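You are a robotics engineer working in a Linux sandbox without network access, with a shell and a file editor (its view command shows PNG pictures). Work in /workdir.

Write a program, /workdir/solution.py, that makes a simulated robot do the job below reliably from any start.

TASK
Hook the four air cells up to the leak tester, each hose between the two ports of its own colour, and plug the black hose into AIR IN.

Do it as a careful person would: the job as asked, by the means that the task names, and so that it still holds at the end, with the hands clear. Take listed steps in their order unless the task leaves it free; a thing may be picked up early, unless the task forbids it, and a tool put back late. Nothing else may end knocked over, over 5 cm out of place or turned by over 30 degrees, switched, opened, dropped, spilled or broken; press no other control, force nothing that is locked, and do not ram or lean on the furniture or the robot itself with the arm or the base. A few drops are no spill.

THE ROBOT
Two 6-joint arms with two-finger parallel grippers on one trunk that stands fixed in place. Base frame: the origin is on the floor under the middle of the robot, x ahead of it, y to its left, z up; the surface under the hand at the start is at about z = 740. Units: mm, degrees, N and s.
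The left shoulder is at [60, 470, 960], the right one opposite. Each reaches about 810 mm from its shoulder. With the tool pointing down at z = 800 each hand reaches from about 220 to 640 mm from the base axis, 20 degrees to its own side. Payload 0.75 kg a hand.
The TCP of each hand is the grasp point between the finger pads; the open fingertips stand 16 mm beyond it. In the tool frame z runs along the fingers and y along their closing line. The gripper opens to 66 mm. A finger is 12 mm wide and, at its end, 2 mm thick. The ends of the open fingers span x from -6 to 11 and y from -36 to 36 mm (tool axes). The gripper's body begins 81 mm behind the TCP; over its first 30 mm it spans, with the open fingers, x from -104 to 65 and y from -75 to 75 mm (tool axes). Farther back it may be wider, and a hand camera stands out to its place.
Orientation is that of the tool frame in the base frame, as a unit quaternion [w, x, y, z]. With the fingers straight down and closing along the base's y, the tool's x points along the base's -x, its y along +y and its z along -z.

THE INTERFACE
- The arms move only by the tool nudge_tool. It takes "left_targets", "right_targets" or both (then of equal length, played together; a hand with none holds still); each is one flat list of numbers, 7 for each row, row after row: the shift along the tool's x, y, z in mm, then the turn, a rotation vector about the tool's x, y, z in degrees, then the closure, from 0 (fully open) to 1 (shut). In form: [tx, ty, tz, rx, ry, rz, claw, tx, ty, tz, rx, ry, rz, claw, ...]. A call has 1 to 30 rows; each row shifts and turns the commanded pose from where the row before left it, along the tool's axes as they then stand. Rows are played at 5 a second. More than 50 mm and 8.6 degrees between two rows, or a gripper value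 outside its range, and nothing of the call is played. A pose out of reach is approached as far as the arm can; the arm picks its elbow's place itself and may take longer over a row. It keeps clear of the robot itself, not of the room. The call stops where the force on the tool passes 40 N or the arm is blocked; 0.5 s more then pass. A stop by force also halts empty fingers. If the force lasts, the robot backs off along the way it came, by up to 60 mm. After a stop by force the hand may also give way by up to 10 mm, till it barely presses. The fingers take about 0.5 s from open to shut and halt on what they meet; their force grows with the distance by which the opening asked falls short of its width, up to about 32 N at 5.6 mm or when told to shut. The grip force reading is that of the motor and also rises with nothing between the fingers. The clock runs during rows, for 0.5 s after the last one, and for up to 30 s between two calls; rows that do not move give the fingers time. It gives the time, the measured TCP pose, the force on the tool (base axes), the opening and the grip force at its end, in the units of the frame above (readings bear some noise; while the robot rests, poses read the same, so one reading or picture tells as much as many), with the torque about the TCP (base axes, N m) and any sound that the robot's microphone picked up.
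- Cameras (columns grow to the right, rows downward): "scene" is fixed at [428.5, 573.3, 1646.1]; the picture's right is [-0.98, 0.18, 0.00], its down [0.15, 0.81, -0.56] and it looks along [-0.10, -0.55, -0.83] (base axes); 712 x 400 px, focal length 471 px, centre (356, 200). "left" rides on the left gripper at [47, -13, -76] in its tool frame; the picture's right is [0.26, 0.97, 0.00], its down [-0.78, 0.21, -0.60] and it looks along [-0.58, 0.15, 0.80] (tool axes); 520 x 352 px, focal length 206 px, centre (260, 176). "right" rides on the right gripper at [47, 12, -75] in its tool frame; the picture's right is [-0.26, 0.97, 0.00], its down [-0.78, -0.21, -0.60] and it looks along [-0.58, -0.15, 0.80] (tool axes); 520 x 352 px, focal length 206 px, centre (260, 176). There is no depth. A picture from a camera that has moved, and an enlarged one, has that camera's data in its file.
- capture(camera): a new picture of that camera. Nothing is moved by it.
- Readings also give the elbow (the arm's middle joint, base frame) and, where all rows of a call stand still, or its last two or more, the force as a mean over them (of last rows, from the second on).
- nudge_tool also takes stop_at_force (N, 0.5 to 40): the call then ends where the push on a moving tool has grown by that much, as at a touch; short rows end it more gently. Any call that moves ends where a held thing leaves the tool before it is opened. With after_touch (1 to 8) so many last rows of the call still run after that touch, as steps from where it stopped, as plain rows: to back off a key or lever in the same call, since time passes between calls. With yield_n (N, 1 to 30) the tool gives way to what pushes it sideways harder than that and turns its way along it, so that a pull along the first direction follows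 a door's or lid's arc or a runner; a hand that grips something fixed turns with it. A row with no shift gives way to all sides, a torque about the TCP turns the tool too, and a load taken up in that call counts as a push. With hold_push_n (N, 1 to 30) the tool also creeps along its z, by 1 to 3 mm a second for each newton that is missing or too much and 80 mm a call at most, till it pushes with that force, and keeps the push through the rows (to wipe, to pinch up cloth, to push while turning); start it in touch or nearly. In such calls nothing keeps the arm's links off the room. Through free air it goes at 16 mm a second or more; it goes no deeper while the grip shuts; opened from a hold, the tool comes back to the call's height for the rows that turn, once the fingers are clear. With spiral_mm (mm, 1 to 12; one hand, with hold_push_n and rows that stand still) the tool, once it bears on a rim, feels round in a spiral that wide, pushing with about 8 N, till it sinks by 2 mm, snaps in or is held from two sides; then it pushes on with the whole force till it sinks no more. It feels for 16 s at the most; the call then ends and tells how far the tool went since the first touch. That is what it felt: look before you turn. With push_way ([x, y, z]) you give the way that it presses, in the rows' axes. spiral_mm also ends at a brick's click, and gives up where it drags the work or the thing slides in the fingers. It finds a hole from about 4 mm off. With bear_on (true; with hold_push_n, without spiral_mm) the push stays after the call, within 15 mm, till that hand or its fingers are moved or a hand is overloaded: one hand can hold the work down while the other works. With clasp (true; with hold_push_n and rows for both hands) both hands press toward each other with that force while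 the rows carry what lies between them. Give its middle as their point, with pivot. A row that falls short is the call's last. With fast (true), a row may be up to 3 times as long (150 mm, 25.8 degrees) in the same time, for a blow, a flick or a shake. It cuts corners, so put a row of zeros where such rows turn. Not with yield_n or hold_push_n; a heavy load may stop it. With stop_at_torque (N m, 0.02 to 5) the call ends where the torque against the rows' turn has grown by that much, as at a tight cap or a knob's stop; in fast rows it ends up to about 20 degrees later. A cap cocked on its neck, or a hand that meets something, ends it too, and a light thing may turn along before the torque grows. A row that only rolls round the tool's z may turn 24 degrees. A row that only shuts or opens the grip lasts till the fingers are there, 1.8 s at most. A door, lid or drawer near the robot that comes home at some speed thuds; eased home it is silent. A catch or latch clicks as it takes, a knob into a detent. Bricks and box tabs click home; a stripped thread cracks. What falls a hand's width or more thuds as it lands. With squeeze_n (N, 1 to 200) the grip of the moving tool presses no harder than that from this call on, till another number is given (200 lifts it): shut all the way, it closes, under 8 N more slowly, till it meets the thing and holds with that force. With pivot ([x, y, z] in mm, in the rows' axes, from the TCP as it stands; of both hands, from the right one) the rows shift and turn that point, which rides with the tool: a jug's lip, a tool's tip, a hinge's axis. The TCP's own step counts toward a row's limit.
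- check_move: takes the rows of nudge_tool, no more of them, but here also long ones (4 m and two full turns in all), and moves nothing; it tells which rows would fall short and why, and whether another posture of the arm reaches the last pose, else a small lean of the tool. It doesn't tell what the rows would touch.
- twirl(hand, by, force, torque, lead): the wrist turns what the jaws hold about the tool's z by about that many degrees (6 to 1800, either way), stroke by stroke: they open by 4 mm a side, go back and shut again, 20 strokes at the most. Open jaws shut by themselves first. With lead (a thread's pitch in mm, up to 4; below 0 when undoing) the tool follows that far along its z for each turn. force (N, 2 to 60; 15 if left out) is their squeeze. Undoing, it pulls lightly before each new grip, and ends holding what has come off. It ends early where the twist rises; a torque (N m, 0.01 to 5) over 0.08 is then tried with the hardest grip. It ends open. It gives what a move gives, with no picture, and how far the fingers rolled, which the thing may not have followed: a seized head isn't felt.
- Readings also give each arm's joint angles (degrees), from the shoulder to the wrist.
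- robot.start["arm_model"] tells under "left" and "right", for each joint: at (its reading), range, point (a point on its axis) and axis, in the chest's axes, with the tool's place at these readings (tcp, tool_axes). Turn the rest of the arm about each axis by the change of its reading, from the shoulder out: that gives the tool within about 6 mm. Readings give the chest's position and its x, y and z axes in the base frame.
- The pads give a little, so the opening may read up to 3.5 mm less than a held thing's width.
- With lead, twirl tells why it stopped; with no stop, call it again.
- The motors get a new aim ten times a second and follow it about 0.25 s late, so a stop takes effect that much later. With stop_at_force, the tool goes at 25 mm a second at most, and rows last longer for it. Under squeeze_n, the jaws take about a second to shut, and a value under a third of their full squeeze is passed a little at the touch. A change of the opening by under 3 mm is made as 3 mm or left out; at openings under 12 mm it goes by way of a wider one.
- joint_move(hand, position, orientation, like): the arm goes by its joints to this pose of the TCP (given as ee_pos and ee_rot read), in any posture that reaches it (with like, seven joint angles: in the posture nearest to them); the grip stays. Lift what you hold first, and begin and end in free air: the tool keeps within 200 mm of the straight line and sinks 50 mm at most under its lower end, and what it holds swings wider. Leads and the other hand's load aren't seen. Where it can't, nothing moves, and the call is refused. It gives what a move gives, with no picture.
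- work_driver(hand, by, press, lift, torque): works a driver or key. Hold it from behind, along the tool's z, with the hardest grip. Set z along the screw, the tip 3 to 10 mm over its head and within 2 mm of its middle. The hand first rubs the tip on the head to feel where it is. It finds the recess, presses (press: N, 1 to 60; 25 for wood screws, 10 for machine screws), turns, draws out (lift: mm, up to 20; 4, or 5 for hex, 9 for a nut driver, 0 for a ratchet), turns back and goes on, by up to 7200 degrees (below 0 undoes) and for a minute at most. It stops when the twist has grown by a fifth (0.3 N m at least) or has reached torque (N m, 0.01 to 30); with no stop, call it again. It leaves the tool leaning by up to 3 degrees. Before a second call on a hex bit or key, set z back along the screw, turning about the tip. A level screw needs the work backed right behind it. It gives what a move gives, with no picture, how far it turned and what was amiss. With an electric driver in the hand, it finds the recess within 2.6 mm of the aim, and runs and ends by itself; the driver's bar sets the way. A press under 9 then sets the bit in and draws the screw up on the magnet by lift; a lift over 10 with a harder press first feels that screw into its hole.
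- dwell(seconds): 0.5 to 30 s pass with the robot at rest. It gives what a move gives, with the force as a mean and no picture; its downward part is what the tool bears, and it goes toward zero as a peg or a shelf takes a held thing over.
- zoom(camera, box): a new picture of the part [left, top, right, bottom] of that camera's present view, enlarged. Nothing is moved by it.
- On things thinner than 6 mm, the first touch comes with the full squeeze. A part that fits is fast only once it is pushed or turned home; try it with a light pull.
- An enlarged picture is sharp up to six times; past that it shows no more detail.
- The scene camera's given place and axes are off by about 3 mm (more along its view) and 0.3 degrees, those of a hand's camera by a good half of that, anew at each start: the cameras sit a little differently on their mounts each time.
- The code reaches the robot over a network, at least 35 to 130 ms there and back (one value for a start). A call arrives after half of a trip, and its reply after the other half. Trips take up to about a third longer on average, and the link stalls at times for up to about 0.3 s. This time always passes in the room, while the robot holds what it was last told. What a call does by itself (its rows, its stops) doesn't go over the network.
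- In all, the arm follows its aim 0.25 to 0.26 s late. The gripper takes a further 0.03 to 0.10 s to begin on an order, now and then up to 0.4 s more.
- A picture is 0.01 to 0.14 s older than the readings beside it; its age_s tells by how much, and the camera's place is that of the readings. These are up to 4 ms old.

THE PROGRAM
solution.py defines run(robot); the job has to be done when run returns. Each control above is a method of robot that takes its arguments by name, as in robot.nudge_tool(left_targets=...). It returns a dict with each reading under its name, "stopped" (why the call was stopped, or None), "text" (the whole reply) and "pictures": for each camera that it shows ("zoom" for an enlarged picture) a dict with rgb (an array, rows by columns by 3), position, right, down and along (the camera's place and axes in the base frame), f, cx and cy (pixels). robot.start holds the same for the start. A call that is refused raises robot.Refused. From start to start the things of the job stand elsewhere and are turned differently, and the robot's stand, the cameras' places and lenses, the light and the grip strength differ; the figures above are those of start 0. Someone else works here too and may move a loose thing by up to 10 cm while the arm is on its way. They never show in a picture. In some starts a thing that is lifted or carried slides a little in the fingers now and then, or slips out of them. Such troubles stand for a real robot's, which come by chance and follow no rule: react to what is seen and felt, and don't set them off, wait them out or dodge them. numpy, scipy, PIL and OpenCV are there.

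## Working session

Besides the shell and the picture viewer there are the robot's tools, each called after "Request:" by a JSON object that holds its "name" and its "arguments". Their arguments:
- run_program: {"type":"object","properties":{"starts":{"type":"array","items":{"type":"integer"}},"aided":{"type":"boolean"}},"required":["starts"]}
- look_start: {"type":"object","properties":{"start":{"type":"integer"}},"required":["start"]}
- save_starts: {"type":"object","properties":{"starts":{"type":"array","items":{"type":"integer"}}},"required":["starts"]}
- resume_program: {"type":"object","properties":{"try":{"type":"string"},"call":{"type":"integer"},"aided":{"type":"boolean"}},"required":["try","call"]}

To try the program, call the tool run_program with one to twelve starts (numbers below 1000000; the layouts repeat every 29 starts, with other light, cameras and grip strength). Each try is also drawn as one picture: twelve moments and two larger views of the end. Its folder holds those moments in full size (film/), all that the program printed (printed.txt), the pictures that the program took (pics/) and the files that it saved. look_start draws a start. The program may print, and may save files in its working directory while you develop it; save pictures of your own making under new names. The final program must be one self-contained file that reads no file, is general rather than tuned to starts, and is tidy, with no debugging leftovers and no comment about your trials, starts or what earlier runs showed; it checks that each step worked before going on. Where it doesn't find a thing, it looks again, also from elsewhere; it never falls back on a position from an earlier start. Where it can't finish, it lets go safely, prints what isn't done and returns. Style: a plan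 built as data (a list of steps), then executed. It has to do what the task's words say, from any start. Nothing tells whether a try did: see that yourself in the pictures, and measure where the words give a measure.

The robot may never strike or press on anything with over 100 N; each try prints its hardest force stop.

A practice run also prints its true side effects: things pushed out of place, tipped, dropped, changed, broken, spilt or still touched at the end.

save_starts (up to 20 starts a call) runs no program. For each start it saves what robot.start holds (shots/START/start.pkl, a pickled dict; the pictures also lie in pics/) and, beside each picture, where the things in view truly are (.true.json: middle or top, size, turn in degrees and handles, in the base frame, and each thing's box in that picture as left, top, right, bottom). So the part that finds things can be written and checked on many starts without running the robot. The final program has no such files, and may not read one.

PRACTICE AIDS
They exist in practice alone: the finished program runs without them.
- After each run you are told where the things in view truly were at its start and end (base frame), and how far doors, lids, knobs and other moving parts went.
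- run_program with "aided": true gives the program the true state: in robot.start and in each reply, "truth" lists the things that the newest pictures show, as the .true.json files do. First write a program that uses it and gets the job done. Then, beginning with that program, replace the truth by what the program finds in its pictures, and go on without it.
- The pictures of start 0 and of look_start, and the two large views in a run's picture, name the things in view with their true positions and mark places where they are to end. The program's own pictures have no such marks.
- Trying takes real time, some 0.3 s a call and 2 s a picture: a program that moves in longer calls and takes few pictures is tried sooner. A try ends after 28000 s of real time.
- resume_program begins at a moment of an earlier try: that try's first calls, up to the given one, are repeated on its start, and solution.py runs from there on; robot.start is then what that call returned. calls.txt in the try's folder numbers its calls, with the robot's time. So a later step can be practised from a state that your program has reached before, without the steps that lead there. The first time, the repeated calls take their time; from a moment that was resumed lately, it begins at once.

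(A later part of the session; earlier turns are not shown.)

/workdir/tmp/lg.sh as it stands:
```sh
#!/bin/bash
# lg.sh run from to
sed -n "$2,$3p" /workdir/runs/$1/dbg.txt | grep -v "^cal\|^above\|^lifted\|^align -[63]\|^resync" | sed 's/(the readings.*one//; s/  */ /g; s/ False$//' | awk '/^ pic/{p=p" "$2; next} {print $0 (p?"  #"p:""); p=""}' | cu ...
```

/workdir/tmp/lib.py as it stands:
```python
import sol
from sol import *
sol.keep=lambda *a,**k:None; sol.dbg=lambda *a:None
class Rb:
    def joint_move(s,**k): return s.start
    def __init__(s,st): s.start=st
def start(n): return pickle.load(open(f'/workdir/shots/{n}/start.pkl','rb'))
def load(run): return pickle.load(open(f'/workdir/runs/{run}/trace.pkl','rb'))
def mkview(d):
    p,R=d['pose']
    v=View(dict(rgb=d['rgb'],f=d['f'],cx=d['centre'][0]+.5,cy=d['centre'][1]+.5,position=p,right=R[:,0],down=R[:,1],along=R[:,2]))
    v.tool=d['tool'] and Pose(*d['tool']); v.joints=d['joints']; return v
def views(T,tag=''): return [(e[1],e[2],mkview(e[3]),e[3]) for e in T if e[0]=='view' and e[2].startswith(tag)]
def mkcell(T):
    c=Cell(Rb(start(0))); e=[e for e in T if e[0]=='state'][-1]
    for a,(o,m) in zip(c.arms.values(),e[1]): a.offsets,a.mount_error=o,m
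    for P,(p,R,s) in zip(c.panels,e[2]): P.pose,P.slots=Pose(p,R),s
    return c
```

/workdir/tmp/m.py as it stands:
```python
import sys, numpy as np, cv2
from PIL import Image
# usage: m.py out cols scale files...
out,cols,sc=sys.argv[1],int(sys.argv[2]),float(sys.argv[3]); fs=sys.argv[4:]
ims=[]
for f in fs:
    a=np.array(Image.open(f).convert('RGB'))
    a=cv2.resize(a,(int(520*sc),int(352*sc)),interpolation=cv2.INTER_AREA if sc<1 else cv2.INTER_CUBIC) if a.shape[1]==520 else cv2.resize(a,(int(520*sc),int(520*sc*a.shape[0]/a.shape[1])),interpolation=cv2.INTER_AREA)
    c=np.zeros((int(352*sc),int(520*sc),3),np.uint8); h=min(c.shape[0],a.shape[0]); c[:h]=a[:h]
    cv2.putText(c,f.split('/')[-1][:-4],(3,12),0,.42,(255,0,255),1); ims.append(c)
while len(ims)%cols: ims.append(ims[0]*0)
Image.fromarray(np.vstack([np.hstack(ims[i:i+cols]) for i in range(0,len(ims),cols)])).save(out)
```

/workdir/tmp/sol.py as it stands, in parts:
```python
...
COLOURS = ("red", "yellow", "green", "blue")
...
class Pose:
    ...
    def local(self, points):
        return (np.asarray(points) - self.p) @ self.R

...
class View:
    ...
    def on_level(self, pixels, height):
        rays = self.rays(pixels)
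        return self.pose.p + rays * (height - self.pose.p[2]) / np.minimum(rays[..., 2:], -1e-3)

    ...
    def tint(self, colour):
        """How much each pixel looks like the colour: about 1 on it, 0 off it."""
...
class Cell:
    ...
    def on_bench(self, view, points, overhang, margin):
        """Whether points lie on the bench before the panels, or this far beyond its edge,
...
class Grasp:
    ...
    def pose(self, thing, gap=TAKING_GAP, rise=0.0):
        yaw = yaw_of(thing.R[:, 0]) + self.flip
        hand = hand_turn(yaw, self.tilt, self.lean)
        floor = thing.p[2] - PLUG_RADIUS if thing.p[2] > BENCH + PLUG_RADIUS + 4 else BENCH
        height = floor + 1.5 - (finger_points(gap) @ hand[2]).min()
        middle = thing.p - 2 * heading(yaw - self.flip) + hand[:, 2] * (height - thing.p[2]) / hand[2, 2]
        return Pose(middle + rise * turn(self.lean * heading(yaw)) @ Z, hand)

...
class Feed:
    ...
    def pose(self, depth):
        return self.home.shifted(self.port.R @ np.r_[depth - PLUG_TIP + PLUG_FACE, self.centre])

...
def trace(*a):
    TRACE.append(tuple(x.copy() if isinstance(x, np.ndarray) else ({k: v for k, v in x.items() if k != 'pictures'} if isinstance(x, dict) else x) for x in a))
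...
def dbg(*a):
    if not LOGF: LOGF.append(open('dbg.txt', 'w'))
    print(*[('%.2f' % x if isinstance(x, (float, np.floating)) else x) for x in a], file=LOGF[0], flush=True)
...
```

Request:
{"name": "run_program", "arguments": {"starts": [147,152,156,158,160,169,145,153,154,163,165,167]}}

```text
start 147: the program ran to its end; ended at 618 s after 511 calls; force stops 0; side effects: none; picture: runs/023_start147/film.png
truly, at the start (base frame, mm): green hose middle [372.0, -295.0, 743.0]; green hose plug middle [425.0, 15.0, 748.0], turned 16.0 degrees; green hose plug middle [309.0, -604.0, 748.0], turned -24.0 degrees; red hose middle [283.0, -109.0, 743.0]; red hose plug middle [277.0, 209.0, 748.0], turned 11.0 degrees; red hose plug middle [286.0, -427.0, 748.0], turned -7.0 degrees; blue hose middle [309.0, -147.0, 744.0]; blue hose plug middle [311.0, 168.0, 748.0], turned 3.0 degrees; blue hose plug middle [212.0, -433.0, 748.0], turned -38.0 degrees; yellow hose middle [390.0, -174.0, 744.0]; yellow hose plug middle [357.0, 143.0, 748.0], turned -179.0 degrees; yellow hose plug middle [423.0, -489.0, 748.0], turned 179.0 degrees; black hose middle [341.0, 283.0, 746.0]; black hose plug middle [415.0, 264.0, 748.0], turned 67.0 degrees
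truly, at the end (base frame, mm): green hose middle [328.0, -220.0, 758.0]; green hose plug middle [453.0, -3.0, 785.0], turned 87.0 degrees; green hose plug middle [453.0, -431.0, 785.0], turned 91.0 degrees; red hose middle [313.0, -81.0, 762.0]; red hose plug middle [453.0, 113.0, 785.0], turned -63.0 degrees; red hose plug middle [452.0, -263.0, 785.0], turned 53.0 degrees; blue hose middle [314.0, -167.0, 760.0]; blue hose plug middle [452.0, -61.0, 785.0], turned -89.0 degrees; blue hose plug middle [452.0, -347.0, 785.0], turned -78.0 degrees; yellow hose middle [306.0, -96.0, 760.0]; yellow hose plug middle [453.0, 55.0, 785.0], turned -117.0 degrees; yellow hose plug middle [453.0, -179.0, 785.0], turned -114.0 degrees; black hose middle [361.0, 228.0, 755.0]; black hose plug middle [452.0, 171.0, 785.0], turned 87.0 degrees
time 617.7

start 152: the program ran to its end; ended at 634 s after 536 calls; force stops 1, the hardest at 40 N; side effects: none; picture: runs/023_start152/film.png
truly, at the start (base frame, mm): green hose middle [302.0, -258.0, 743.0]; green hose plug middle [290.0, 61.0, 748.0], turned 5.0 degrees; green hose plug middle [310.0, -576.0, 748.0], turned -2.0 degrees; red hose middle [319.0, -126.0, 743.0]; red hose plug middle [307.0, 192.0, 748.0], turned 15.0 degrees; red hose plug middle [327.0, -444.0, 748.0], turned -7.0 degrees; blue hose middle [469.0, -262.0, 743.0]; blue hose plug middle [478.0, 56.0, 748.0], turned -5.0 degrees; blue hose plug middle [468.0, -581.0, 748.0], turned -1.0 degrees; yellow hose middle [439.0, -178.0, 743.0]; yellow hose plug middle [457.0, 140.0, 748.0], turned -6.0 degrees; yellow hose plug middle [416.0, -496.0, 748.0], turned -7.0 degrees; black hose middle [381.0, 275.0, 746.0];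 black hose plug middle [439.0, 211.0, 748.0], turned 41.0 degrees
truly, at the end (base frame, mm): green hose middle [377.0, -215.0, 762.0]; green hose plug middle [503.0, -3.0, 785.0], turned 88.0 degrees; green hose plug middle [502.0, -431.0, 785.0], turned -89.0 degrees; red hose middle [364.0, -79.0, 760.0]; red hose plug middle [503.0, 113.0, 785.0], turned 40.0 degrees; red hose plug middle [502.0, -263.0, 785.0], turned -88.0 degrees; blue hose middle [352.0, -212.0, 757.0]; blue hose plug middle [502.0, -61.0, 785.0], turned 86.0 degrees; blue hose plug middle [503.0, -347.0, 785.0], turned -88.0 degrees; yellow hose middle [349.0, -81.0, 756.0]; yellow hose plug middle [503.0, 55.0, 785.0], turned 0.0 degrees; yellow hose plug middle [503.0, -179.0, 785.0], turned -84.0 degrees; black hose middle [411.0, 229.0, 757.0]; black hose plug middle [503.0, 171.0, 785.0], turned 86.0 degrees
time 634.2

start 156: the program ran to its end; ended at 592 s after 500 calls; force stops 0; side effects: none; picture: runs/023_start156/film.png
truly, at the start (base frame, mm): green hose middle [367.0, -222.0, 744.0]; green hose plug middle [415.0, 90.0, 748.0], turned 175.0 degrees; green hose plug middle [322.0, -536.0, 748.0], turned -116.0 degrees; red hose middle [312.0, -59.0, 743.0]; red hose plug middle [287.0, 258.0, 748.0], turned 20.0 degrees; red hose plug middle [312.0, -376.0, 748.0], turned -43.0 degrees; blue hose middle [488.0, -205.0, 743.0]; blue hose plug middle [501.0, 114.0, 748.0], turned -1.0 degrees; blue hose plug middle [471.0, -523.0, 748.0], turned -4.0 degrees; yellow hose middle [385.0, -88.0, 743.0]; yellow hose plug middle [350.0, 226.0, 748.0], turned 6.0 degrees; yellow hose plug middle [425.0, -400.0, 748.0], turned -6.0 degrees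; black hose middle [378.0, 325.0, 746.0]; black hose plug middle [431.0, 265.0, 748.0], turned 53.0 degrees
truly, at the end (base frame, mm): green hose middle [377.0, -164.0, 762.0]; green hose plug middle [503.0, 47.0, 785.0], turned 89.0 degrees; green hose plug middle [503.0, -381.0, 784.0], turned -88.0 degrees; red hose middle [364.0, -24.0, 760.0]; red hose plug middle [503.0, 163.0, 785.0], turned 86.0 degrees; red hose plug middle [503.0, -213.0, 785.0], turned -86.0 degrees; blue hose middle [356.0, -181.0, 756.0]; blue hose plug middle [502.0, -11.0, 785.0], turned 72.0 degrees; blue hose plug middle [502.0, -297.0, 785.0], turned -88.0 degrees; yellow hose middle [345.0, -23.0, 757.0]; yellow hose plug middle [503.0, 105.0, 785.0], turned -61.0 degrees; yellow hose plug middle [503.0, -129.0, 785.0], turned 84.0 degrees; black hose middle [411.0, 280.0, 756.0]; black hose plug middle [503.0, 221.0, 784.0], turned 83.0 degrees
time 591.6

start 158: the program ran to its end; ended at 615 s after 543 calls; force stops 2, the hardest at 40 N; side effects: none; picture: runs/023_start158/film.png
truly, at the start (base frame, mm): green hose middle [257.0, -145.0, 743.0]; green hose plug middle [263.0, 174.0, 748.0], turned 2.0 degrees; green hose plug middle [237.0, -463.0, 748.0], turned -8.0 degrees; red hose middle [238.0, -56.0, 743.0]; red hose plug middle [251.0, 261.0, 748.0], turned 14.0 degrees; red hose plug middle [230.0, -375.0, 748.0], turned -14.0 degrees; blue hose middle [336.0, -168.0, 743.0]; blue hose plug middle [319.0, 150.0, 748.0], turned 4.0 degrees; blue hose plug middle [349.0, -487.0, 748.0], turned 1.0 degrees; yellow hose middle [388.0, -160.0, 743.0]; yellow hose plug middle [380.0, 158.0, 748.0], turned 4.0 degrees; yellow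 hose plug middle [392.0, -479.0, 748.0], turned -3.0 degrees; black hose middle [329.0, 307.0, 746.0]; black hose plug middle [385.0, 243.0, 748.0], turned 59.0 degrees
truly, at the end (base frame, mm): green hose middle [328.0, -155.0, 758.0]; green hose plug middle [453.0, 47.0, 785.0], turned -53.0 degrees; green hose plug middle [453.0, -381.0, 785.0], turned -87.0 degrees; red hose middle [315.0, -26.0, 760.0]; red hose plug middle [453.0, 163.0, 785.0], turned 89.0 degrees; red hose plug middle [453.0, -213.0, 785.0], turned -88.0 degrees; blue hose middle [302.0, -174.0, 757.0]; blue hose plug middle [453.0, -11.0, 785.0], turned -86.0 degrees; blue hose plug middle [452.0, -297.0, 784.0], turned -78.0 degrees; yellow hose middle [322.0, -69.0, 759.0]; yellow hose plug middle [453.0, 105.0, 785.0], turned 85.0 degrees; yellow hose plug middle [453.0, -130.0, 785.0], turned -91.0 degrees; black hose middle [361.0, 279.0, 759.0]; black hose plug middle [453.0, 221.0, 785.0], turned 92.0 degrees
time 614.5

start 160: the program ran to its end; ended at 908 s after 743 calls; force stops 1, the hardest at 40 N; side effects: none; picture: runs/023_start160/film.png
truly, at the start (base frame, mm): green hose middle [407.0, -173.0, 747.0]; green hose plug middle [545.0, 105.0, 753.0], turned 164.0 degrees; green hose plug middle [371.0, -481.0, 748.0], turned -173.0 degrees; red hose middle [363.0, -26.0, 743.0]; red hose plug middle [334.0, 290.0, 748.0], turned 48.0 degrees; red hose plug middle [392.0, -340.0, 748.0], turned -71.0 degrees; blue hose middle [509.0, -234.0, 743.0]; blue hose plug middle [527.0, 73.0, 748.0], turned 14.0 degrees; blue hose plug middle [501.0, -544.0, 748.0], turned 16.0 degrees; yellow hose middle [508.0, -143.0, 744.0]; yellow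 hose plug middle [468.0, 171.0, 748.0], turned 6.0 degrees; yellow hose plug middle [545.0, -457.0, 748.0], turned 0.0 degrees; black hose middle [434.0, 336.0, 746.0]; black hose plug middle [498.0, 299.0, 748.0], turned 63.0 degrees
truly, at the end (base frame, mm): green hose middle [430.0, -167.0, 757.0]; green hose plug middle [553.0, 47.0, 785.0], turned 90.0 degrees; green hose plug middle [553.0, -381.0, 785.0], turned -90.0 degrees; red hose middle [413.0, -28.0, 759.0]; red hose plug middle [553.0, 163.0, 785.0], turned 88.0 degrees; red hose plug middle [552.0, -213.0, 785.0], turned -89.0 degrees; blue hose middle [417.0, -132.0, 761.0]; blue hose plug middle [553.0, -11.0, 785.0], turned 89.0 degrees; blue hose plug middle [552.0, -297.0, 785.0], turned -92.0 degrees; yellow hose middle [403.0, -5.0, 775.0]; yellow hose plug middle [553.0, 105.0, 785.0], turned -90.0 degrees; yellow hose plug middle [552.0, -129.0, 785.0], turned 89.0 degrees; black hose middle [462.0, 276.0, 757.0]; black hose plug middle [554.0, 221.0, 785.0], turned 92.0 degrees
time 907.9

start 169: the program ran to its end; ended at 707 s after 594 calls; force stops 0; side effects: none; picture: runs/023_start169/film.png
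truly, at the start (base frame, mm): green hose middle [377.0, -247.0, 744.0]; green hose plug middle [451.0, 63.0, 748.0], turned -35.0 degrees; green hose plug middle [328.0, -561.0, 748.0], turned -5.0 degrees; red hose middle [357.0, -144.0, 743.0]; red hose plug middle [416.0, 150.0, 748.0], turned -174.0 degrees; red hose plug middle [287.0, -444.0, 748.0], turned 4.0 degrees; blue hose middle [311.0, -90.0, 745.0]; blue hose plug middle [298.0, 219.0, 748.0], turned 170.0 degrees; blue hose plug middle [426.0, -369.0, 748.0], turned -169.0 degrees; yellow hose middle [366.0, -81.0, 744.0]; yellow hose plug middle [351.0, 234.0, 748.0], turned -9.0 degrees; yellow hose plug middle [389.0, -393.0, 748.0], turned -9.0 degrees; black hose middle [332.0, 348.0, 746.0]; black hose plug middle [392.0, 307.0, 748.0], turned 59.0 degrees
truly, at the end (base frame, mm): green hose middle [329.0, -167.0, 760.0]; green hose plug middle [453.0, 47.0, 785.0], turned -96.0 degrees; green hose plug middle [453.0, -381.0, 785.0], turned 93.0 degrees; red hose middle [318.0, -40.0, 757.0]; red hose plug middle [453.0, 163.0, 785.0], turned 86.0 degrees; red hose plug middle [453.0, -213.0, 785.0], turned -91.0 degrees; blue hose middle [310.0, -121.0, 759.0]; blue hose plug middle [453.0, -11.0, 785.0], turned -89.0 degrees; blue hose plug middle [453.0, -297.0, 785.0], turned -77.0 degrees; yellow hose middle [294.0, -9.0, 759.0]; yellow hose plug middle [453.0, 105.0, 785.0], turned -85.0 degrees; yellow hose plug middle [453.0, -129.0, 785.0], turned -84.0 degrees; black hose middle [361.0, 278.0, 756.0]; black hose plug middle [453.0, 221.0, 784.0], turned 20.0 degrees
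time 707.3

start 145: the program ran to its end; ended at 1178 s after 939 calls; force stops 0; side effects: none; picture: runs/023_start145/film.png
truly, at the start (base frame, mm): green hose middle [238.0, -223.0, 743.0]; green hose plug middle [246.0, -542.0, 748.0], turned -2.0 degrees; red hose middle [301.0, -154.0, 743.0]; red hose plug middle [306.0, 165.0, 748.0], turned 12.0 degrees; red hose plug middle [292.0, -472.0, 748.0], turned -10.0 degrees; blue hose middle [449.0, -280.0, 743.0]; blue hose plug middle [433.0, 38.0, 748.0], turned 4.0 degrees; blue hose plug middle [459.0, -598.0, 748.0], turned 1.0 degrees; yellow hose middle [379.0, -149.0, 743.0]; yellow hose plug middle [362.0, 169.0, 748.0], turned 6.0 degrees; yellow hose plug middle [392.0, -467.0, 748.0], turned -1.0 degrees; black hose middle [332.0, 302.0, 746.0]; black hose plug middle [390.0, 267.0, 748.0], turned 64.0 degrees
truly, at the end (base frame, mm): green hose middle [330.0, -208.0, 755.0]; green hose plug middle [453.0, -3.0, 785.0], turned 89.0 degrees; green hose plug middle [453.0, -431.0, 785.0], turned -90.0 degrees; red hose middle [261.0, -77.0, 750.0]; red hose plug middle [453.0, 113.0, 785.0], turned -84.0 degrees; red hose plug middle [251.0, -368.0, 748.0], turned 18.0 degrees; blue hose middle [320.0, -237.0, 755.0]; blue hose plug middle [453.0, -61.0, 785.0], turned 88.0 degrees; blue hose plug middle [453.0, -347.0, 785.0], turned -89.0 degrees; yellow hose middle [301.0, -87.0, 757.0]; yellow hose plug middle [453.0, 55.0, 785.0], turned -78.0 degrees; yellow hose plug middle [453.0, -179.0, 785.0], turned -89.0 degrees; black hose middle [361.0, 228.0, 757.0]; black hose plug middle [453.0, 171.0, 785.0], turned 89.0 degrees
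Not done: the red hose's plug for the rack (the red hose's plug for the rack was not found).
time 1177.6

start 153: the program ran to its end; ended at 1026 s after 845 calls; force stops 0; side effects: none; picture: runs/023_start153/film.png
truly, at the start (base frame, mm): green hose middle [290.0, -99.0, 743.0]; green hose plug middle [280.0, 220.0, 748.0], turned 4.0 degrees; green hose plug middle [296.0, -417.0, 748.0], turned -2.0 degrees; red hose middle [329.0, -19.0, 743.0]; red hose plug middle [302.0, 299.0, 748.0], turned 18.0 degrees; red hose plug middle [352.0, -336.0, 748.0], turned -4.0 degrees; blue hose middle [416.0, -159.0, 744.0]; blue hose plug middle [393.0, 156.0, 748.0], turned -1.0 degrees; blue hose plug middle [458.0, -473.0, 748.0], turned 2.0 degrees; yellow hose middle [436.0, -70.0, 743.0]; yellow hose plug middle [461.0, 248.0, 748.0], turned -3.0 degrees; yellow hose plug middle [406.0, -387.0, 748.0], turned -1.0 degrees; black hose middle [395.0, 359.0, 746.0]; black hose plug middle [476.0, 307.0, 748.0], turned 48.0 degrees
truly, at the end (base frame, mm): green hose middle [378.0, -117.0, 757.0]; green hose plug middle [503.0, 97.0, 785.0], turned -79.0 degrees; green hose plug middle [503.0, -331.0, 785.0], turned -89.0 degrees; red hose middle [275.0, 214.0, 651.0]; red hose plug middle [503.0, 213.0, 785.0], turned 85.0 degrees; blue hose middle [353.0, -83.0, 761.0]; blue hose plug middle [503.0, 39.0, 785.0], turned -89.0 degrees; blue hose plug middle [503.0, -247.0, 785.0], turned 88.0 degrees; yellow hose middle [355.0, -3.0, 758.0]; yellow hose plug middle [503.0, 155.0, 785.0], turned 86.0 degrees; yellow hose plug middle [503.0, -80.0, 785.0], turned -67.0 degrees; black hose middle [412.0, 328.0, 755.0];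 black hose plug middle [503.0, 271.0, 785.0], turned 91.0 degrees
Not done: the red hose's plug for the rack (the red hose's plug for the rack was not found).
time 1025.8

start 154: the program ran to its end; ended at 676 s after 549 calls; force stops 0; side effects: none; picture: runs/023_start154/film.png
truly, at the start (base frame, mm): green hose middle [309.0, -202.0, 743.0]; green hose plug middle [313.0, 107.0, 748.0], turned -18.0 degrees; green hose plug middle [357.0, -513.0, 748.0], turned -1.0 degrees; red hose middle [352.0, -111.0, 744.0]; red hose plug middle [342.0, 207.0, 748.0], turned 7.0 degrees; red hose plug middle [336.0, -427.0, 748.0], turned 37.0 degrees; blue hose middle [408.0, -198.0, 743.0]; blue hose plug middle [406.0, 121.0, 748.0], turned 2.0 degrees; blue hose plug middle [406.0, -516.0, 748.0], turned -1.0 degrees; yellow hose middle [492.0, -166.0, 743.0]; yellow hose plug middle [480.0, 153.0, 748.0], turned 5.0 degrees; yellow hose plug middle [500.0, -484.0, 748.0], turned -2.0 degrees; black hose middle [378.0, 326.0, 746.0]; black hose plug middle [431.0, 271.0, 748.0], turned 57.0 degrees
truly, at the end (base frame, mm): green hose middle [376.0, -166.0, 762.0]; green hose plug middle [502.0, 47.0, 785.0], turned -79.0 degrees; green hose plug middle [503.0, -381.0, 785.0], turned -90.0 degrees; red hose middle [364.0, -24.0, 758.0]; red hose plug middle [503.0, 163.0, 785.0], turned 88.0 degrees; red hose plug middle [503.0, -213.0, 785.0], turned -84.0 degrees; blue hose middle [352.0, -171.0, 758.0]; blue hose plug middle [503.0, -11.0, 785.0], turned -73.0 degrees; blue hose plug middle [503.0, -297.0, 785.0], turned -88.0 degrees; yellow hose middle [347.0, 2.0, 757.0]; yellow hose plug middle [503.0, 105.0, 785.0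], turned 82.0 degrees; yellow hose plug middle [503.0, -129.0, 785.0], turned -72.0 degrees; black hose middle [411.0, 279.0, 758.0]; black hose plug middle [504.0, 221.0, 785.0], turned 88.0 degrees
time 675.5

start 163: the program ran to its end; ended at 613 s after 521 calls; force stops 2, the hardest at 40 N; side effects: none; picture: runs/023_start163/film.png
truly, at the start (base frame, mm): green hose middle [327.0, -220.0, 745.0]; green hose plug middle [290.0, 95.0, 748.0], turned 3.0 degrees; green hose plug middle [365.0, -533.0, 748.0], turned -3.0 degrees; red hose middle [329.0, -169.0, 744.0]; red hose plug middle [352.0, 145.0, 748.0], turned 83.0 degrees; red hose plug middle [316.0, -484.0, 748.0], turned -180.0 degrees; blue hose middle [349.0, -124.0, 744.0]; blue hose plug middle [309.0, 192.0, 748.0], turned -175.0 degrees; blue hose plug middle [379.0, -441.0, 748.0], turned -177.0 degrees; yellow hose middle [455.0, -144.0, 743.0]; yellow hose plug middle [454.0, 174.0, 748.0], turned 3.0 degrees; yellow hose plug middle [453.0, -463.0, 748.0], turned -4.0 degrees; black hose middle [376.0, 332.0, 746.0]; black hose plug middle [424.0, 271.0, 748.0], turned 53.0 degrees
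truly, at the end (base frame, mm): green hose middle [382.0, -157.0, 761.0]; green hose plug middle [502.0, 47.0, 785.0], turned -88.0 degrees; green hose plug middle [503.0, -381.0, 785.0], turned 87.0 degrees; red hose middle [371.0, -34.0, 759.0]; red hose plug middle [503.0, 163.0, 785.0], turned 87.0 degrees; red hose plug middle [503.0, -213.0, 785.0], turned -89.0 degrees; blue hose middle [351.0, -146.0, 757.0]; blue hose plug middle [503.0, -11.0, 785.0], turned -83.0 degrees; blue hose plug middle [503.0, -297.0, 785.0], turned -88.0 degrees; yellow hose middle [367.0, -41.0, 758.0]; yellow hose plug middle [503.0, 105.0, 785.0], turned -80.0 degrees; yellow hose plug middle [503.0, -129.0, 785.0], turned -91.0 degrees; black hose middle [411.0, 279.0, 759.0]; black hose plug middle [503.0, 221.0, 785.0], turned 93.0 degrees
time 613.1

start 165: the program ran to its end; ended at 626 s after 544 calls; force stops 0; side effects: none; picture: runs/023_start165/film.png
truly, at the start (base frame, mm): green hose middle [245.0, -5.0, 743.0]; green hose plug middle [230.0, 313.0, 748.0], turned 5.0 degrees; green hose plug middle [256.0, -323.0, 748.0], turned -1.0 degrees; red hose middle [303.0, -12.0, 743.0]; red hose plug middle [301.0, 307.0, 748.0], turned 13.0 degrees; red hose plug middle [302.0, -330.0, 748.0], turned -8.0 degrees; blue hose middle [353.0, -100.0, 743.0]; blue hose plug middle [333.0, 218.0, 748.0], turned 5.0 degrees; blue hose plug middle [368.0, -418.0, 748.0], turned 2.0 degrees; yellow hose middle [410.0, -38.0, 743.0]; yellow hose plug middle [381.0, 279.0, 748.0], turned 8.0 degrees; yellow hose plug middle [434.0, -356.0, 748.0], turned 1.0 degrees; black hose middle [340.0, 424.0, 746.0]; black hose plug middle [413.0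, 380.0, 748.0], turned 51.0 degrees
truly, at the end (base frame, mm): green hose middle [328.0, -68.0, 757.0]; green hose plug middle [453.0, 147.0, 785.0], turned 79.0 degrees; green hose plug middle [453.0, -281.0, 785.0], turned -89.0 degrees; red hose middle [315.0, 68.0, 760.0]; red hose plug middle [454.0, 263.0, 785.0], turned 90.0 degrees; red hose plug middle [453.0, -113.0, 785.0], turned 104.0 degrees; blue hose middle [307.0, -81.0, 759.0]; blue hose plug middle [452.0, 89.0, 785.0], turned 56.0 degrees; blue hose plug middle [453.0, -197.0, 784.0], turned -57.0 degrees; yellow hose middle [298.0, 78.0, 757.0]; yellow hose plug middle [453.0, 205.0, 785.0], turned 88.0 degrees; yellow hose plug middle [453.0, -29.0, 785.0], turned 66.0 degrees; black hose middle [362.0, 378.0, 757.0]; black hose plug middle [453.0, 321.0, 786.0], turned 97.0 degrees
time 625.9

start 167: the program ran to its end; ended at 562 s after 494 calls; force stops 0; side effects: none; picture: runs/023_start167/film.png
truly, at the start (base frame, mm): green hose middle [310.0, -134.0, 743.0]; green hose plug middle [307.0, 184.0, 748.0], turned 3.0 degrees; green hose plug middle [309.0, -453.0, 748.0], turned -3.0 degrees; red hose middle [337.0, -24.0, 743.0]; red hose plug middle [328.0, 294.0, 748.0], turned 15.0 degrees; red hose plug middle [343.0, -342.0, 748.0], turned -7.0 degrees; blue hose middle [430.0, -140.0, 744.0]; blue hose plug middle [388.0, 173.0, 748.0], turned 6.0 degrees; blue hose plug middle [491.0, -450.0, 748.0], turned 8.0 degrees; yellow hose middle [472.0, -91.0, 744.0]; yellow hose plug middle [443.0, 221.0, 749.0], turned -62.0 degrees; yellow hose plug middle [437.0, -403.0, 749.0], turned 111.0 degrees; black hose middle [389.0, 378.0,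 746.0]; black hose plug middle [462.0, 343.0, 748.0], turned 59.0 degrees
truly, at the end (base frame, mm): green hose middle [376.0, -115.0, 764.0]; green hose plug middle [503.0, 97.0, 785.0], turned -76.0 degrees; green hose plug middle [503.0, -331.0, 785.0], turned -87.0 degrees; red hose middle [365.0, 15.0, 760.0]; red hose plug middle [503.0, 213.0, 785.0], turned 87.0 degrees; red hose plug middle [503.0, -163.0, 785.0], turned -88.0 degrees; blue hose middle [365.0, -91.0, 757.0]; blue hose plug middle [503.0, 39.0, 785.0], turned -87.0 degrees; blue hose plug middle [502.0, -247.0, 785.0], turned -87.0 degrees; yellow hose middle [361.0, 6.0, 761.0]; yellow hose plug middle [503.0, 155.0, 785.0], turned -93.0 degrees; yellow hose plug middle [503.0, -79.0, 785.0], turned 94.0 degrees; black hose middle [412.0, 328.0, 755.0]; black hose plug middle [503.0, 271.0, 785.0], turned 90.0 degrees
time 562.0
```

```bash
cd /workdir; f() { tmp/lg.sh $1 59 2000 | grep -v "^push\|^align\|^down\|^shut\|^port\|^held\|^seat" | sed "s/ hose's plug for the//; s/, 748.0//g" | cut -c1-110; }; f 023_start145 | head -75; echo; echo =========153; f 023_start153 | head -60
```

```text
seek [(294.4, -466.4, -91, 1)]
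===== size_up the yellow rack 2 t 81.60
seek [(394.1, -461.3, -80, -8)]  # 27
===== size_up the green rack 2 t 81.60
seek [(248.1, -536.3, -88, -1)]  # 28
===== size_up the blue rack 2 t 81.60
seek [(462.2, -592.7, -88, 0)]  # 29
===== bring_in the green tester 3 t 81.60
seek []  # 30
seek []  # 31
seek []  # 32
seek []  # 33
DRAG [236.25 -81.47 743. ] right 15 12 0 [121.91 -69.73 0. ]  # 34
seek [(281.5, 11.3, 119, -3)]  # 36
seek [(283.1, 7.1, 747.4, 121, -2)]  # 37
===== connect the green tester 9 t 120.50
seek [(281.4, 11.4, 118, -3)]  # 38
seek [(283.0, 7.0, 747.5, 121, -3)]  # 39
GRASP right 40 0 0.00 direct ease 18.81
seek [(281.4, 8.0, 747.7, 121, 0)]  # 40
===== rescue the green rack 3 t 177.70
seek []  # 46
seek []  # 47
seek []  # 48
seek []  # 49
seek []  # 50
seek []  # 51
seek []  # 52
seek []  # 53
seek []  # 54
DRAG [ 255.82 -176.53 743. ] right 15 0 0 [81.41 49.18 0. ]  # 55
seek [(244.2, -473.9, -94, 1)]  # 57
seek [(243.4, -476.9, 746.9, -93, 1)]  # 58
GRASP right 40 -10 0.00 direct ease 5.00
seek [(243.7, -475.5, 748.5, -93, 0)]  # 59
===== connect the green rack 9 t 276.60
===== rescue the green tester 3 t 278.20
===== connect the blue tester 9 t 278.20
seek [(432.9, 42.9, 95, 1)]  # 64
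seek [(434.5, 39.4, 747.5, 93, 1)]  # 65
DRAG [ 446.21 -125.01 743. ] right 0 -20 0 [-115.48 -70.25 0. ]  # 66
seek [(397.1, -46.4, 54, 1)]  # 68
seek [(399.3, -48.6, 745.2, 55, 5)]  # 69
GRASP right 40 10 0.00 direct ease 6.26
seek [(399.6, -47.0, 746.1, 54, 3)]  # 70
===== rescue the blue rack 3 t 375.60
seek [(458.6, -566.1, -75, 3)]  # 76
===== connect the yellow tester 9 t 379.40
seek [(361.1, 174.1, 93, 0)]  # 77
seek [(362.6, 169.3, 748.9, 93, 0)]  # 78
GRASP left 40 0 0.00 direct ease 16.31
seek [(362.7, 169.7, 748.6, 93, 1)]  # 79
===== rescue the yellow rack 3 t 417.40
seek [(390.8, -468.3, -78, -8)]  # 83
===== connect the red tester 9 t 421.40
seek [(305.0, 169.6, 90, 1)]  # 84
seek [(307.1, 165.6, 747.7, 89, 1)]  # 85
GRASP left 40 0 0.00 direct ease 18.81
seek [(306.5, 165.8, 747.8, 89, 1)]  # 86
===== rescue the red rack 3 t 459.40
seek [(300.7, -415.1, -90, 2)]  # 90
===== connect the yellow rack 9 t 463.60
seek [(390.9, -468.3, -79, -7)]  # 91
seek [(390.0, -471.1, 749.1, -85, 0)]  # 92
GRASP right 34 0 0.00 direct ease 5.19
seek [(390.0, -472.4, -85, -1)]  # 93
===== rescue the yellow tester 3 t 501.90
===== connect the blue rack 9 t 501.90
seek [(457.4, -559.6, -74, 4)]  # 97
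seek [(456.2, -562.8, 748.2, -71, 3)]  # 98
GRASP right 0 0 0 move ease 35.50
seek [(455.7, -562.5, 749.1, -70, 0)]  # 99
lay [ 376.62 -562.67 748.61] -75.00
seek [(378.0, -561.7, -80, 3)]  # 100
seek [(377.1, -564.5, 748.8, -77, 0)]  # 101

=========153
seek [(355.0, -332.5, -85, 0)]
===== size_up the yellow rack 2 t 81.30
seek [(409.3, -382.0, -89, 4)]  # 27
===== size_up the green rack 2 t 81.30
seek [(298.6, -412.7, -88, -1)]  # 28
===== size_up the blue rack 2 t 81.30
seek [(461.0, -469.9, -87, -1)]  # 29
===== connect the green tester 9 t 81.30
seek [(284.5, 224.9, 91, 4)]  # 30
seek [(281.2, 220.2, 745.7, 92, 1)]  # 31
GRASP left 40 0 0.00 direct ease 12.93
seek [(281.3, 219.9, 747.1, 92, 1)]  # 32
===== rescue the green rack 3 t 122.20
seek [(298.4, -411.9, -89, -2)]  # 36
seek [(298.4, -412.1, -89, -2)]  # 37
seek [(301.1, -414.3, 745.0, -89, 2)]  # 38
GRASP right 40 0 0.00 direct ease 18.08
seek [(301.2, -414.3, 745.6, -89, 2)]  # 39
===== connect the green rack 9 t 166.40
===== rescue the green tester 3 t 168.20
===== connect the yellow tester 9 t 168.20
seek [(466.7, 253.4, 84, 1)]  # 44
seek [(462.0, 249.7, 747.3, 85, 0)]  # 45
GRASP left -15 20 180 move ease 9.11
seek [(462.6, 249.3, 747.8, 86, 0)]  # 46
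lay [402.61 268.67 747.41] 90.00
seek [(406.0, 275.4, 89, -1)]  # 47
seek [(401.8, 270.4, 747.3, 90, 0)]  # 48
GRASP left 40 0 0.00 direct ease 18.81
seek [(401.4, 270.7, 747.0, 90, 1)]  # 49
===== rescue the yellow rack 3 t 245.20
seek [(410.6, -371.7, -93, 4)]  # 53
===== connect the blue tester 9 t 249.60
seek [(397.2, 160.0, 85, 4)]  # 54
seek [(394.7, 157.5, 745.9, 87, 1)]  # 55
GRASP left 40 0 0.00 direct ease 8.70
seek [(394.4, 160.3, 745.9, 87, -3)]  # 56
===== rescue the blue rack 3 t 289.90
seek [(458.6, -461.2, -83, -2)]  # 60
===== connect the red tester 9 t 293.90
seek [(306.2, 304.6, 94, 1)]  # 61
seek [(301.8, 298.9, 746.7, 95, 1)]  # 62
GRASP left 40 0 0.00 direct ease 14.93
seek [(301.7, 298.7, 747.1, 95, 1)]  # 63
===== rescue the red rack 3 t 334.20
seek [(356.4, -320.8, -84, 1)]  # 67
===== connect the blue rack 9 t 338.60
seek [(458.7, -461.0, -83, -1)]  # 68
seek [(461.3, -460.3, 745.6, -82, 1)]  # 69
GRASP right 40 0 0.00 direct ease 6.06
seek [(461.8, -461.8, 744.8, -82, 2)]  # 70
===== rescue the blue tester 3 t 381.00
===== connect the yellow rack 9 t 381.00
seek [(412.0, -378.7, -92, 4)]  # 74
seek [(414.1, -380.4, 745.7, -92, 1)]  # 75
GRASP right 40 0 0.00 direct ease 13.85
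seek [(414.0, -379.8, 745.8, -92, 1)]  # 76
===== rescue the yellow tester 3 t 425.80
===== connect the red rack 9 t 425.80
seek []  # 80
```

```bash
cd /workdir; f() { tmp/lg.sh $1 59 2000 | grep -v "^push\|^align\|^down\|^shut\|^port\|^held\|^seat" | sed "s/ hose's plug for the//; s/, 748.0//g" | cut -c1-110; }; f 023_start145 | sed -n 76,112p | grep -v "^seek \[\]"; echo; f 023_start153 | sed -n 60,110p | grep -v "^seek \[\]"; R=runs/023_start153; python3 tmp/m.py tmp/a.png 3 0.8 $R/v061* $R/v067* $R/v068* $R/v074* $R/v080* $R/v08[4]*
```

```text
GRASP right 40 0 0.00 direct ease 18.81
seek [(377.2, -566.0, 747.5, -77, 3)]  # 102
===== rescue the blue tester 3 t 570.50
===== connect the red rack 9 t 570.50
SETBACK the red rack was not found   # 114
===== connect the red rack 8 t 603.40
SETBACK the red rack was not found   # 123
===== connect the red rack 7 t 632.00
SETBACK the red rack was not found   # 132
===== rescue the red tester 3 t 660.30
===== connect the red rack 6 t 660.30

SETBACK the red rack was not found   # 88
===== connect the red rack 8 t 457.80
SETBACK the red rack was not found   # 97
===== connect the red rack 7 t 485.80
SETBACK the red rack was not found   # 106
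===== rescue the red tester 3 t 513.90
===== connect the red rack 6 t 513.90
SETBACK the red rack was not found   # 115
===== connect the red rack 5 t 542.10
SETBACK the red rack was not found   # 124
===== connect the red rack 4 t 570.10
```

View /workdir/tmp/a.png

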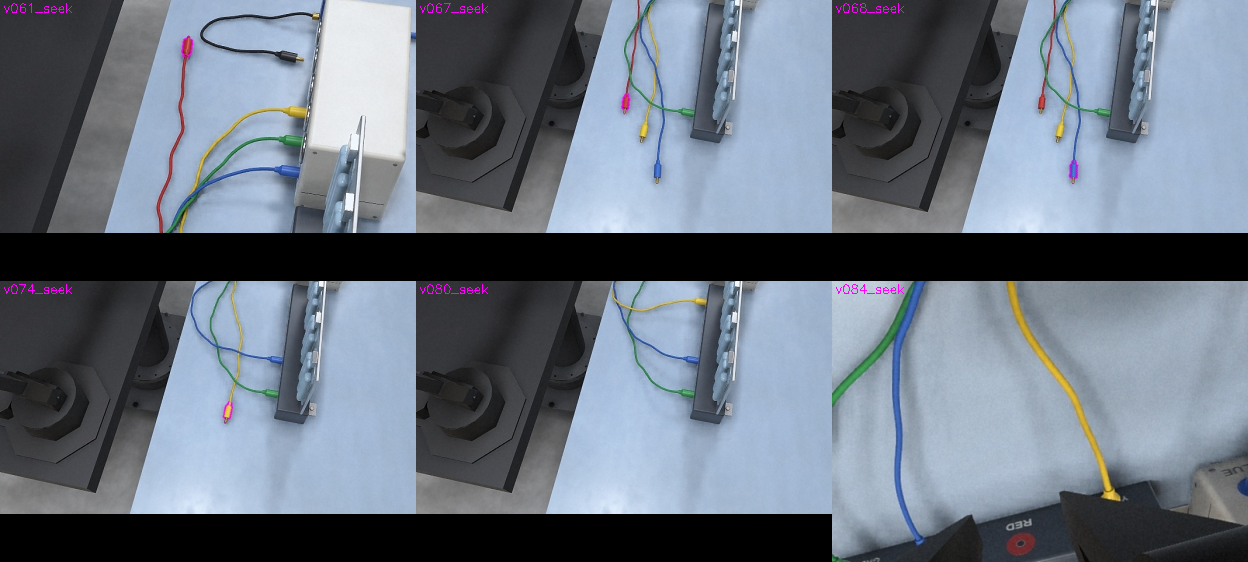

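```bash
cd /workdir; R=runs/023_start153; S=runs/023_start145; ls $R/film | head -20 | tr '\n' ' '; python3 tmp/m.py tmp/a.png 3 0.8 $R/v081* $R/v085* $R/v086* $R/v088* $S/v090* $S/v097* $S/v106* $S/v107* $S/v108* $S/v109* $S/v110* $S/v114*
```

```text
00_0s.png 01_40s.png 02_81s.png 03_120s.png 04_167s.png 05_236s.png 06_367s.png 07_510s.png 08_665s.png 09_779s.png 10_912s.png 11_1026s.png 
```

View /workdir/tmp/a.png

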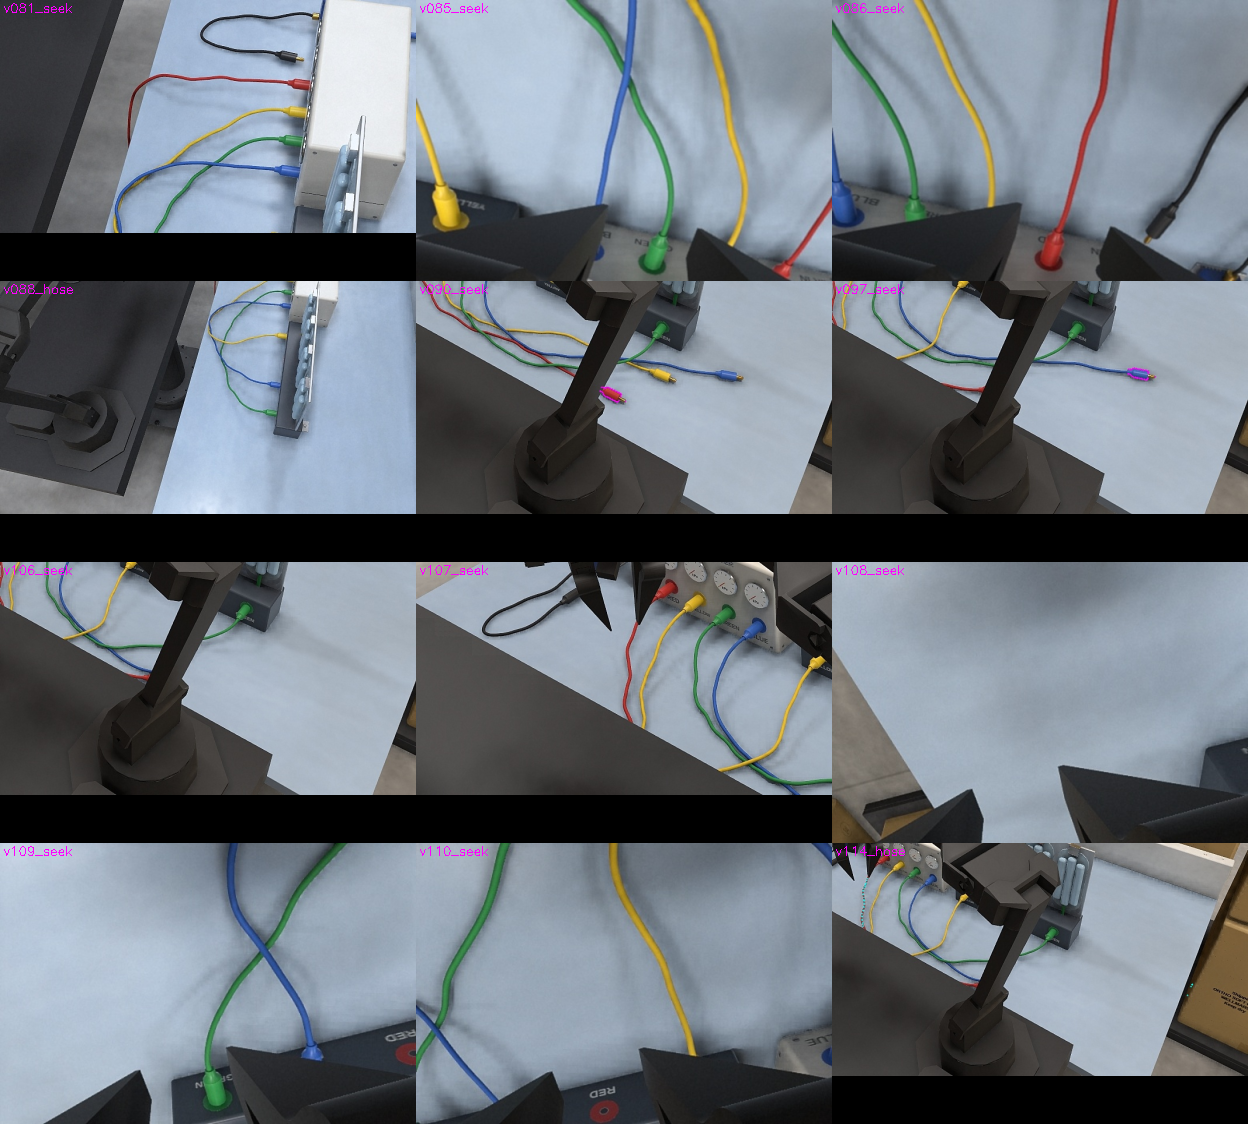

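```bash
cd /workdir
cd tmp; cat > t60.py <<'E'
from lib import *
import glob,collections
res=collections.defaultdict(list)
for r in sorted(glob.glob('/workdir/runs/02[0123]_*/trace.pkl')):
    run=r.split('/')[3]; T=load(run); c=mkcell(T); L=open(f'/workdir/runs/{run}/dbg.txt').read().split('\n')
    V={k:(v,d) for k,tag,v,d in views(T,'seek') if d['tool'] is None}
    done=[]; last={}; since=collections.defaultdict(list); cur=None
    for l in L:
        if l.startswith('====='): w=l.split(); cur=(w[3],w[8]) if len(w)>9 else None
        if l.startswith('push') and l.endswith('True') and cur not in done:
            done.append(cur); kind='second' if sum(d[0]==cur[0] for d in done)==2 else 'first'
            for p in ('tester','rack'): since[p].append((cur[0],kind))
        if l.startswith('  pic') and int(l.split()[1]) in V and cur:
            v,d=V[int(l.split()[1])]
            mid=v.on_level(v.size/2,743); p='tester' if c.tester.pose.local(mid)[1]>-200 else 'rack'
            now={}
            for col in COLOURS:
                pts=v.on_level(np.argwhere(v.tint(col)>0.7)[::3,::-1],743); pts=pts[c.on_bench(v,pts,10,5)]
                if len(pts)>40: now[col]=np.percentile(c.tester.pose.local(pts)[:,0],3)+255
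            if p in last and len(since[p])==1:
                who,kind=since[p][0]
                for col in now:
                    if col in last[p] and sum(x[0]==col for x in done)<2:
                        rel='own' if col==who else 'front' if last[p][col]<last[p].get(who,0) else 'behind'
                        res[kind,rel].append((now[col]-last[p][col],now[col]))
            last[p]=now; since[p]=[]
for k,a in sorted(res.items()):
    a=np.array(a); o=np.argsort(a[:,0])[:8]; print(k,len(a),'moved>15:',(a[:,0]<-15).sum(),[(int(x),int(y)) for x,y in a[o]])
E
python3 t60.py
```

```text
('first', 'behind') 264 moved>15: 15 [(-51, 125), (-48, 81), (-46, 80), (-36, 108), (-35, 102), (-33, 37), (-28, 51), (-25, 112)]
('first', 'front') 293 moved>15: 11 [(-42, -8), (-35, 94), (-34, 104), (-31, 30), (-22, 42), (-20, 89), (-19, 48), (-19, 28)]
('first', 'own') 200 moved>15: 118 [(-125, 87), (-121, 104), (-108, 18), (-108, 15), (-102, 107), (-96, 83), (-94, 38), (-92, 89)]
('second', 'behind') 70 moved>15: 4 [(-62, 68), (-36, 51), (-31, 53), (-16, 85), (-12, 53), (-12, 43), (-12, 13), (-12, 97)]
('second', 'front') 122 moved>15: 44 [(-78, -7), (-71, -4), (-69, 25), (-56, -5), (-55, -9), (-49, 26), (-48, 14), (-47, 62)]
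```

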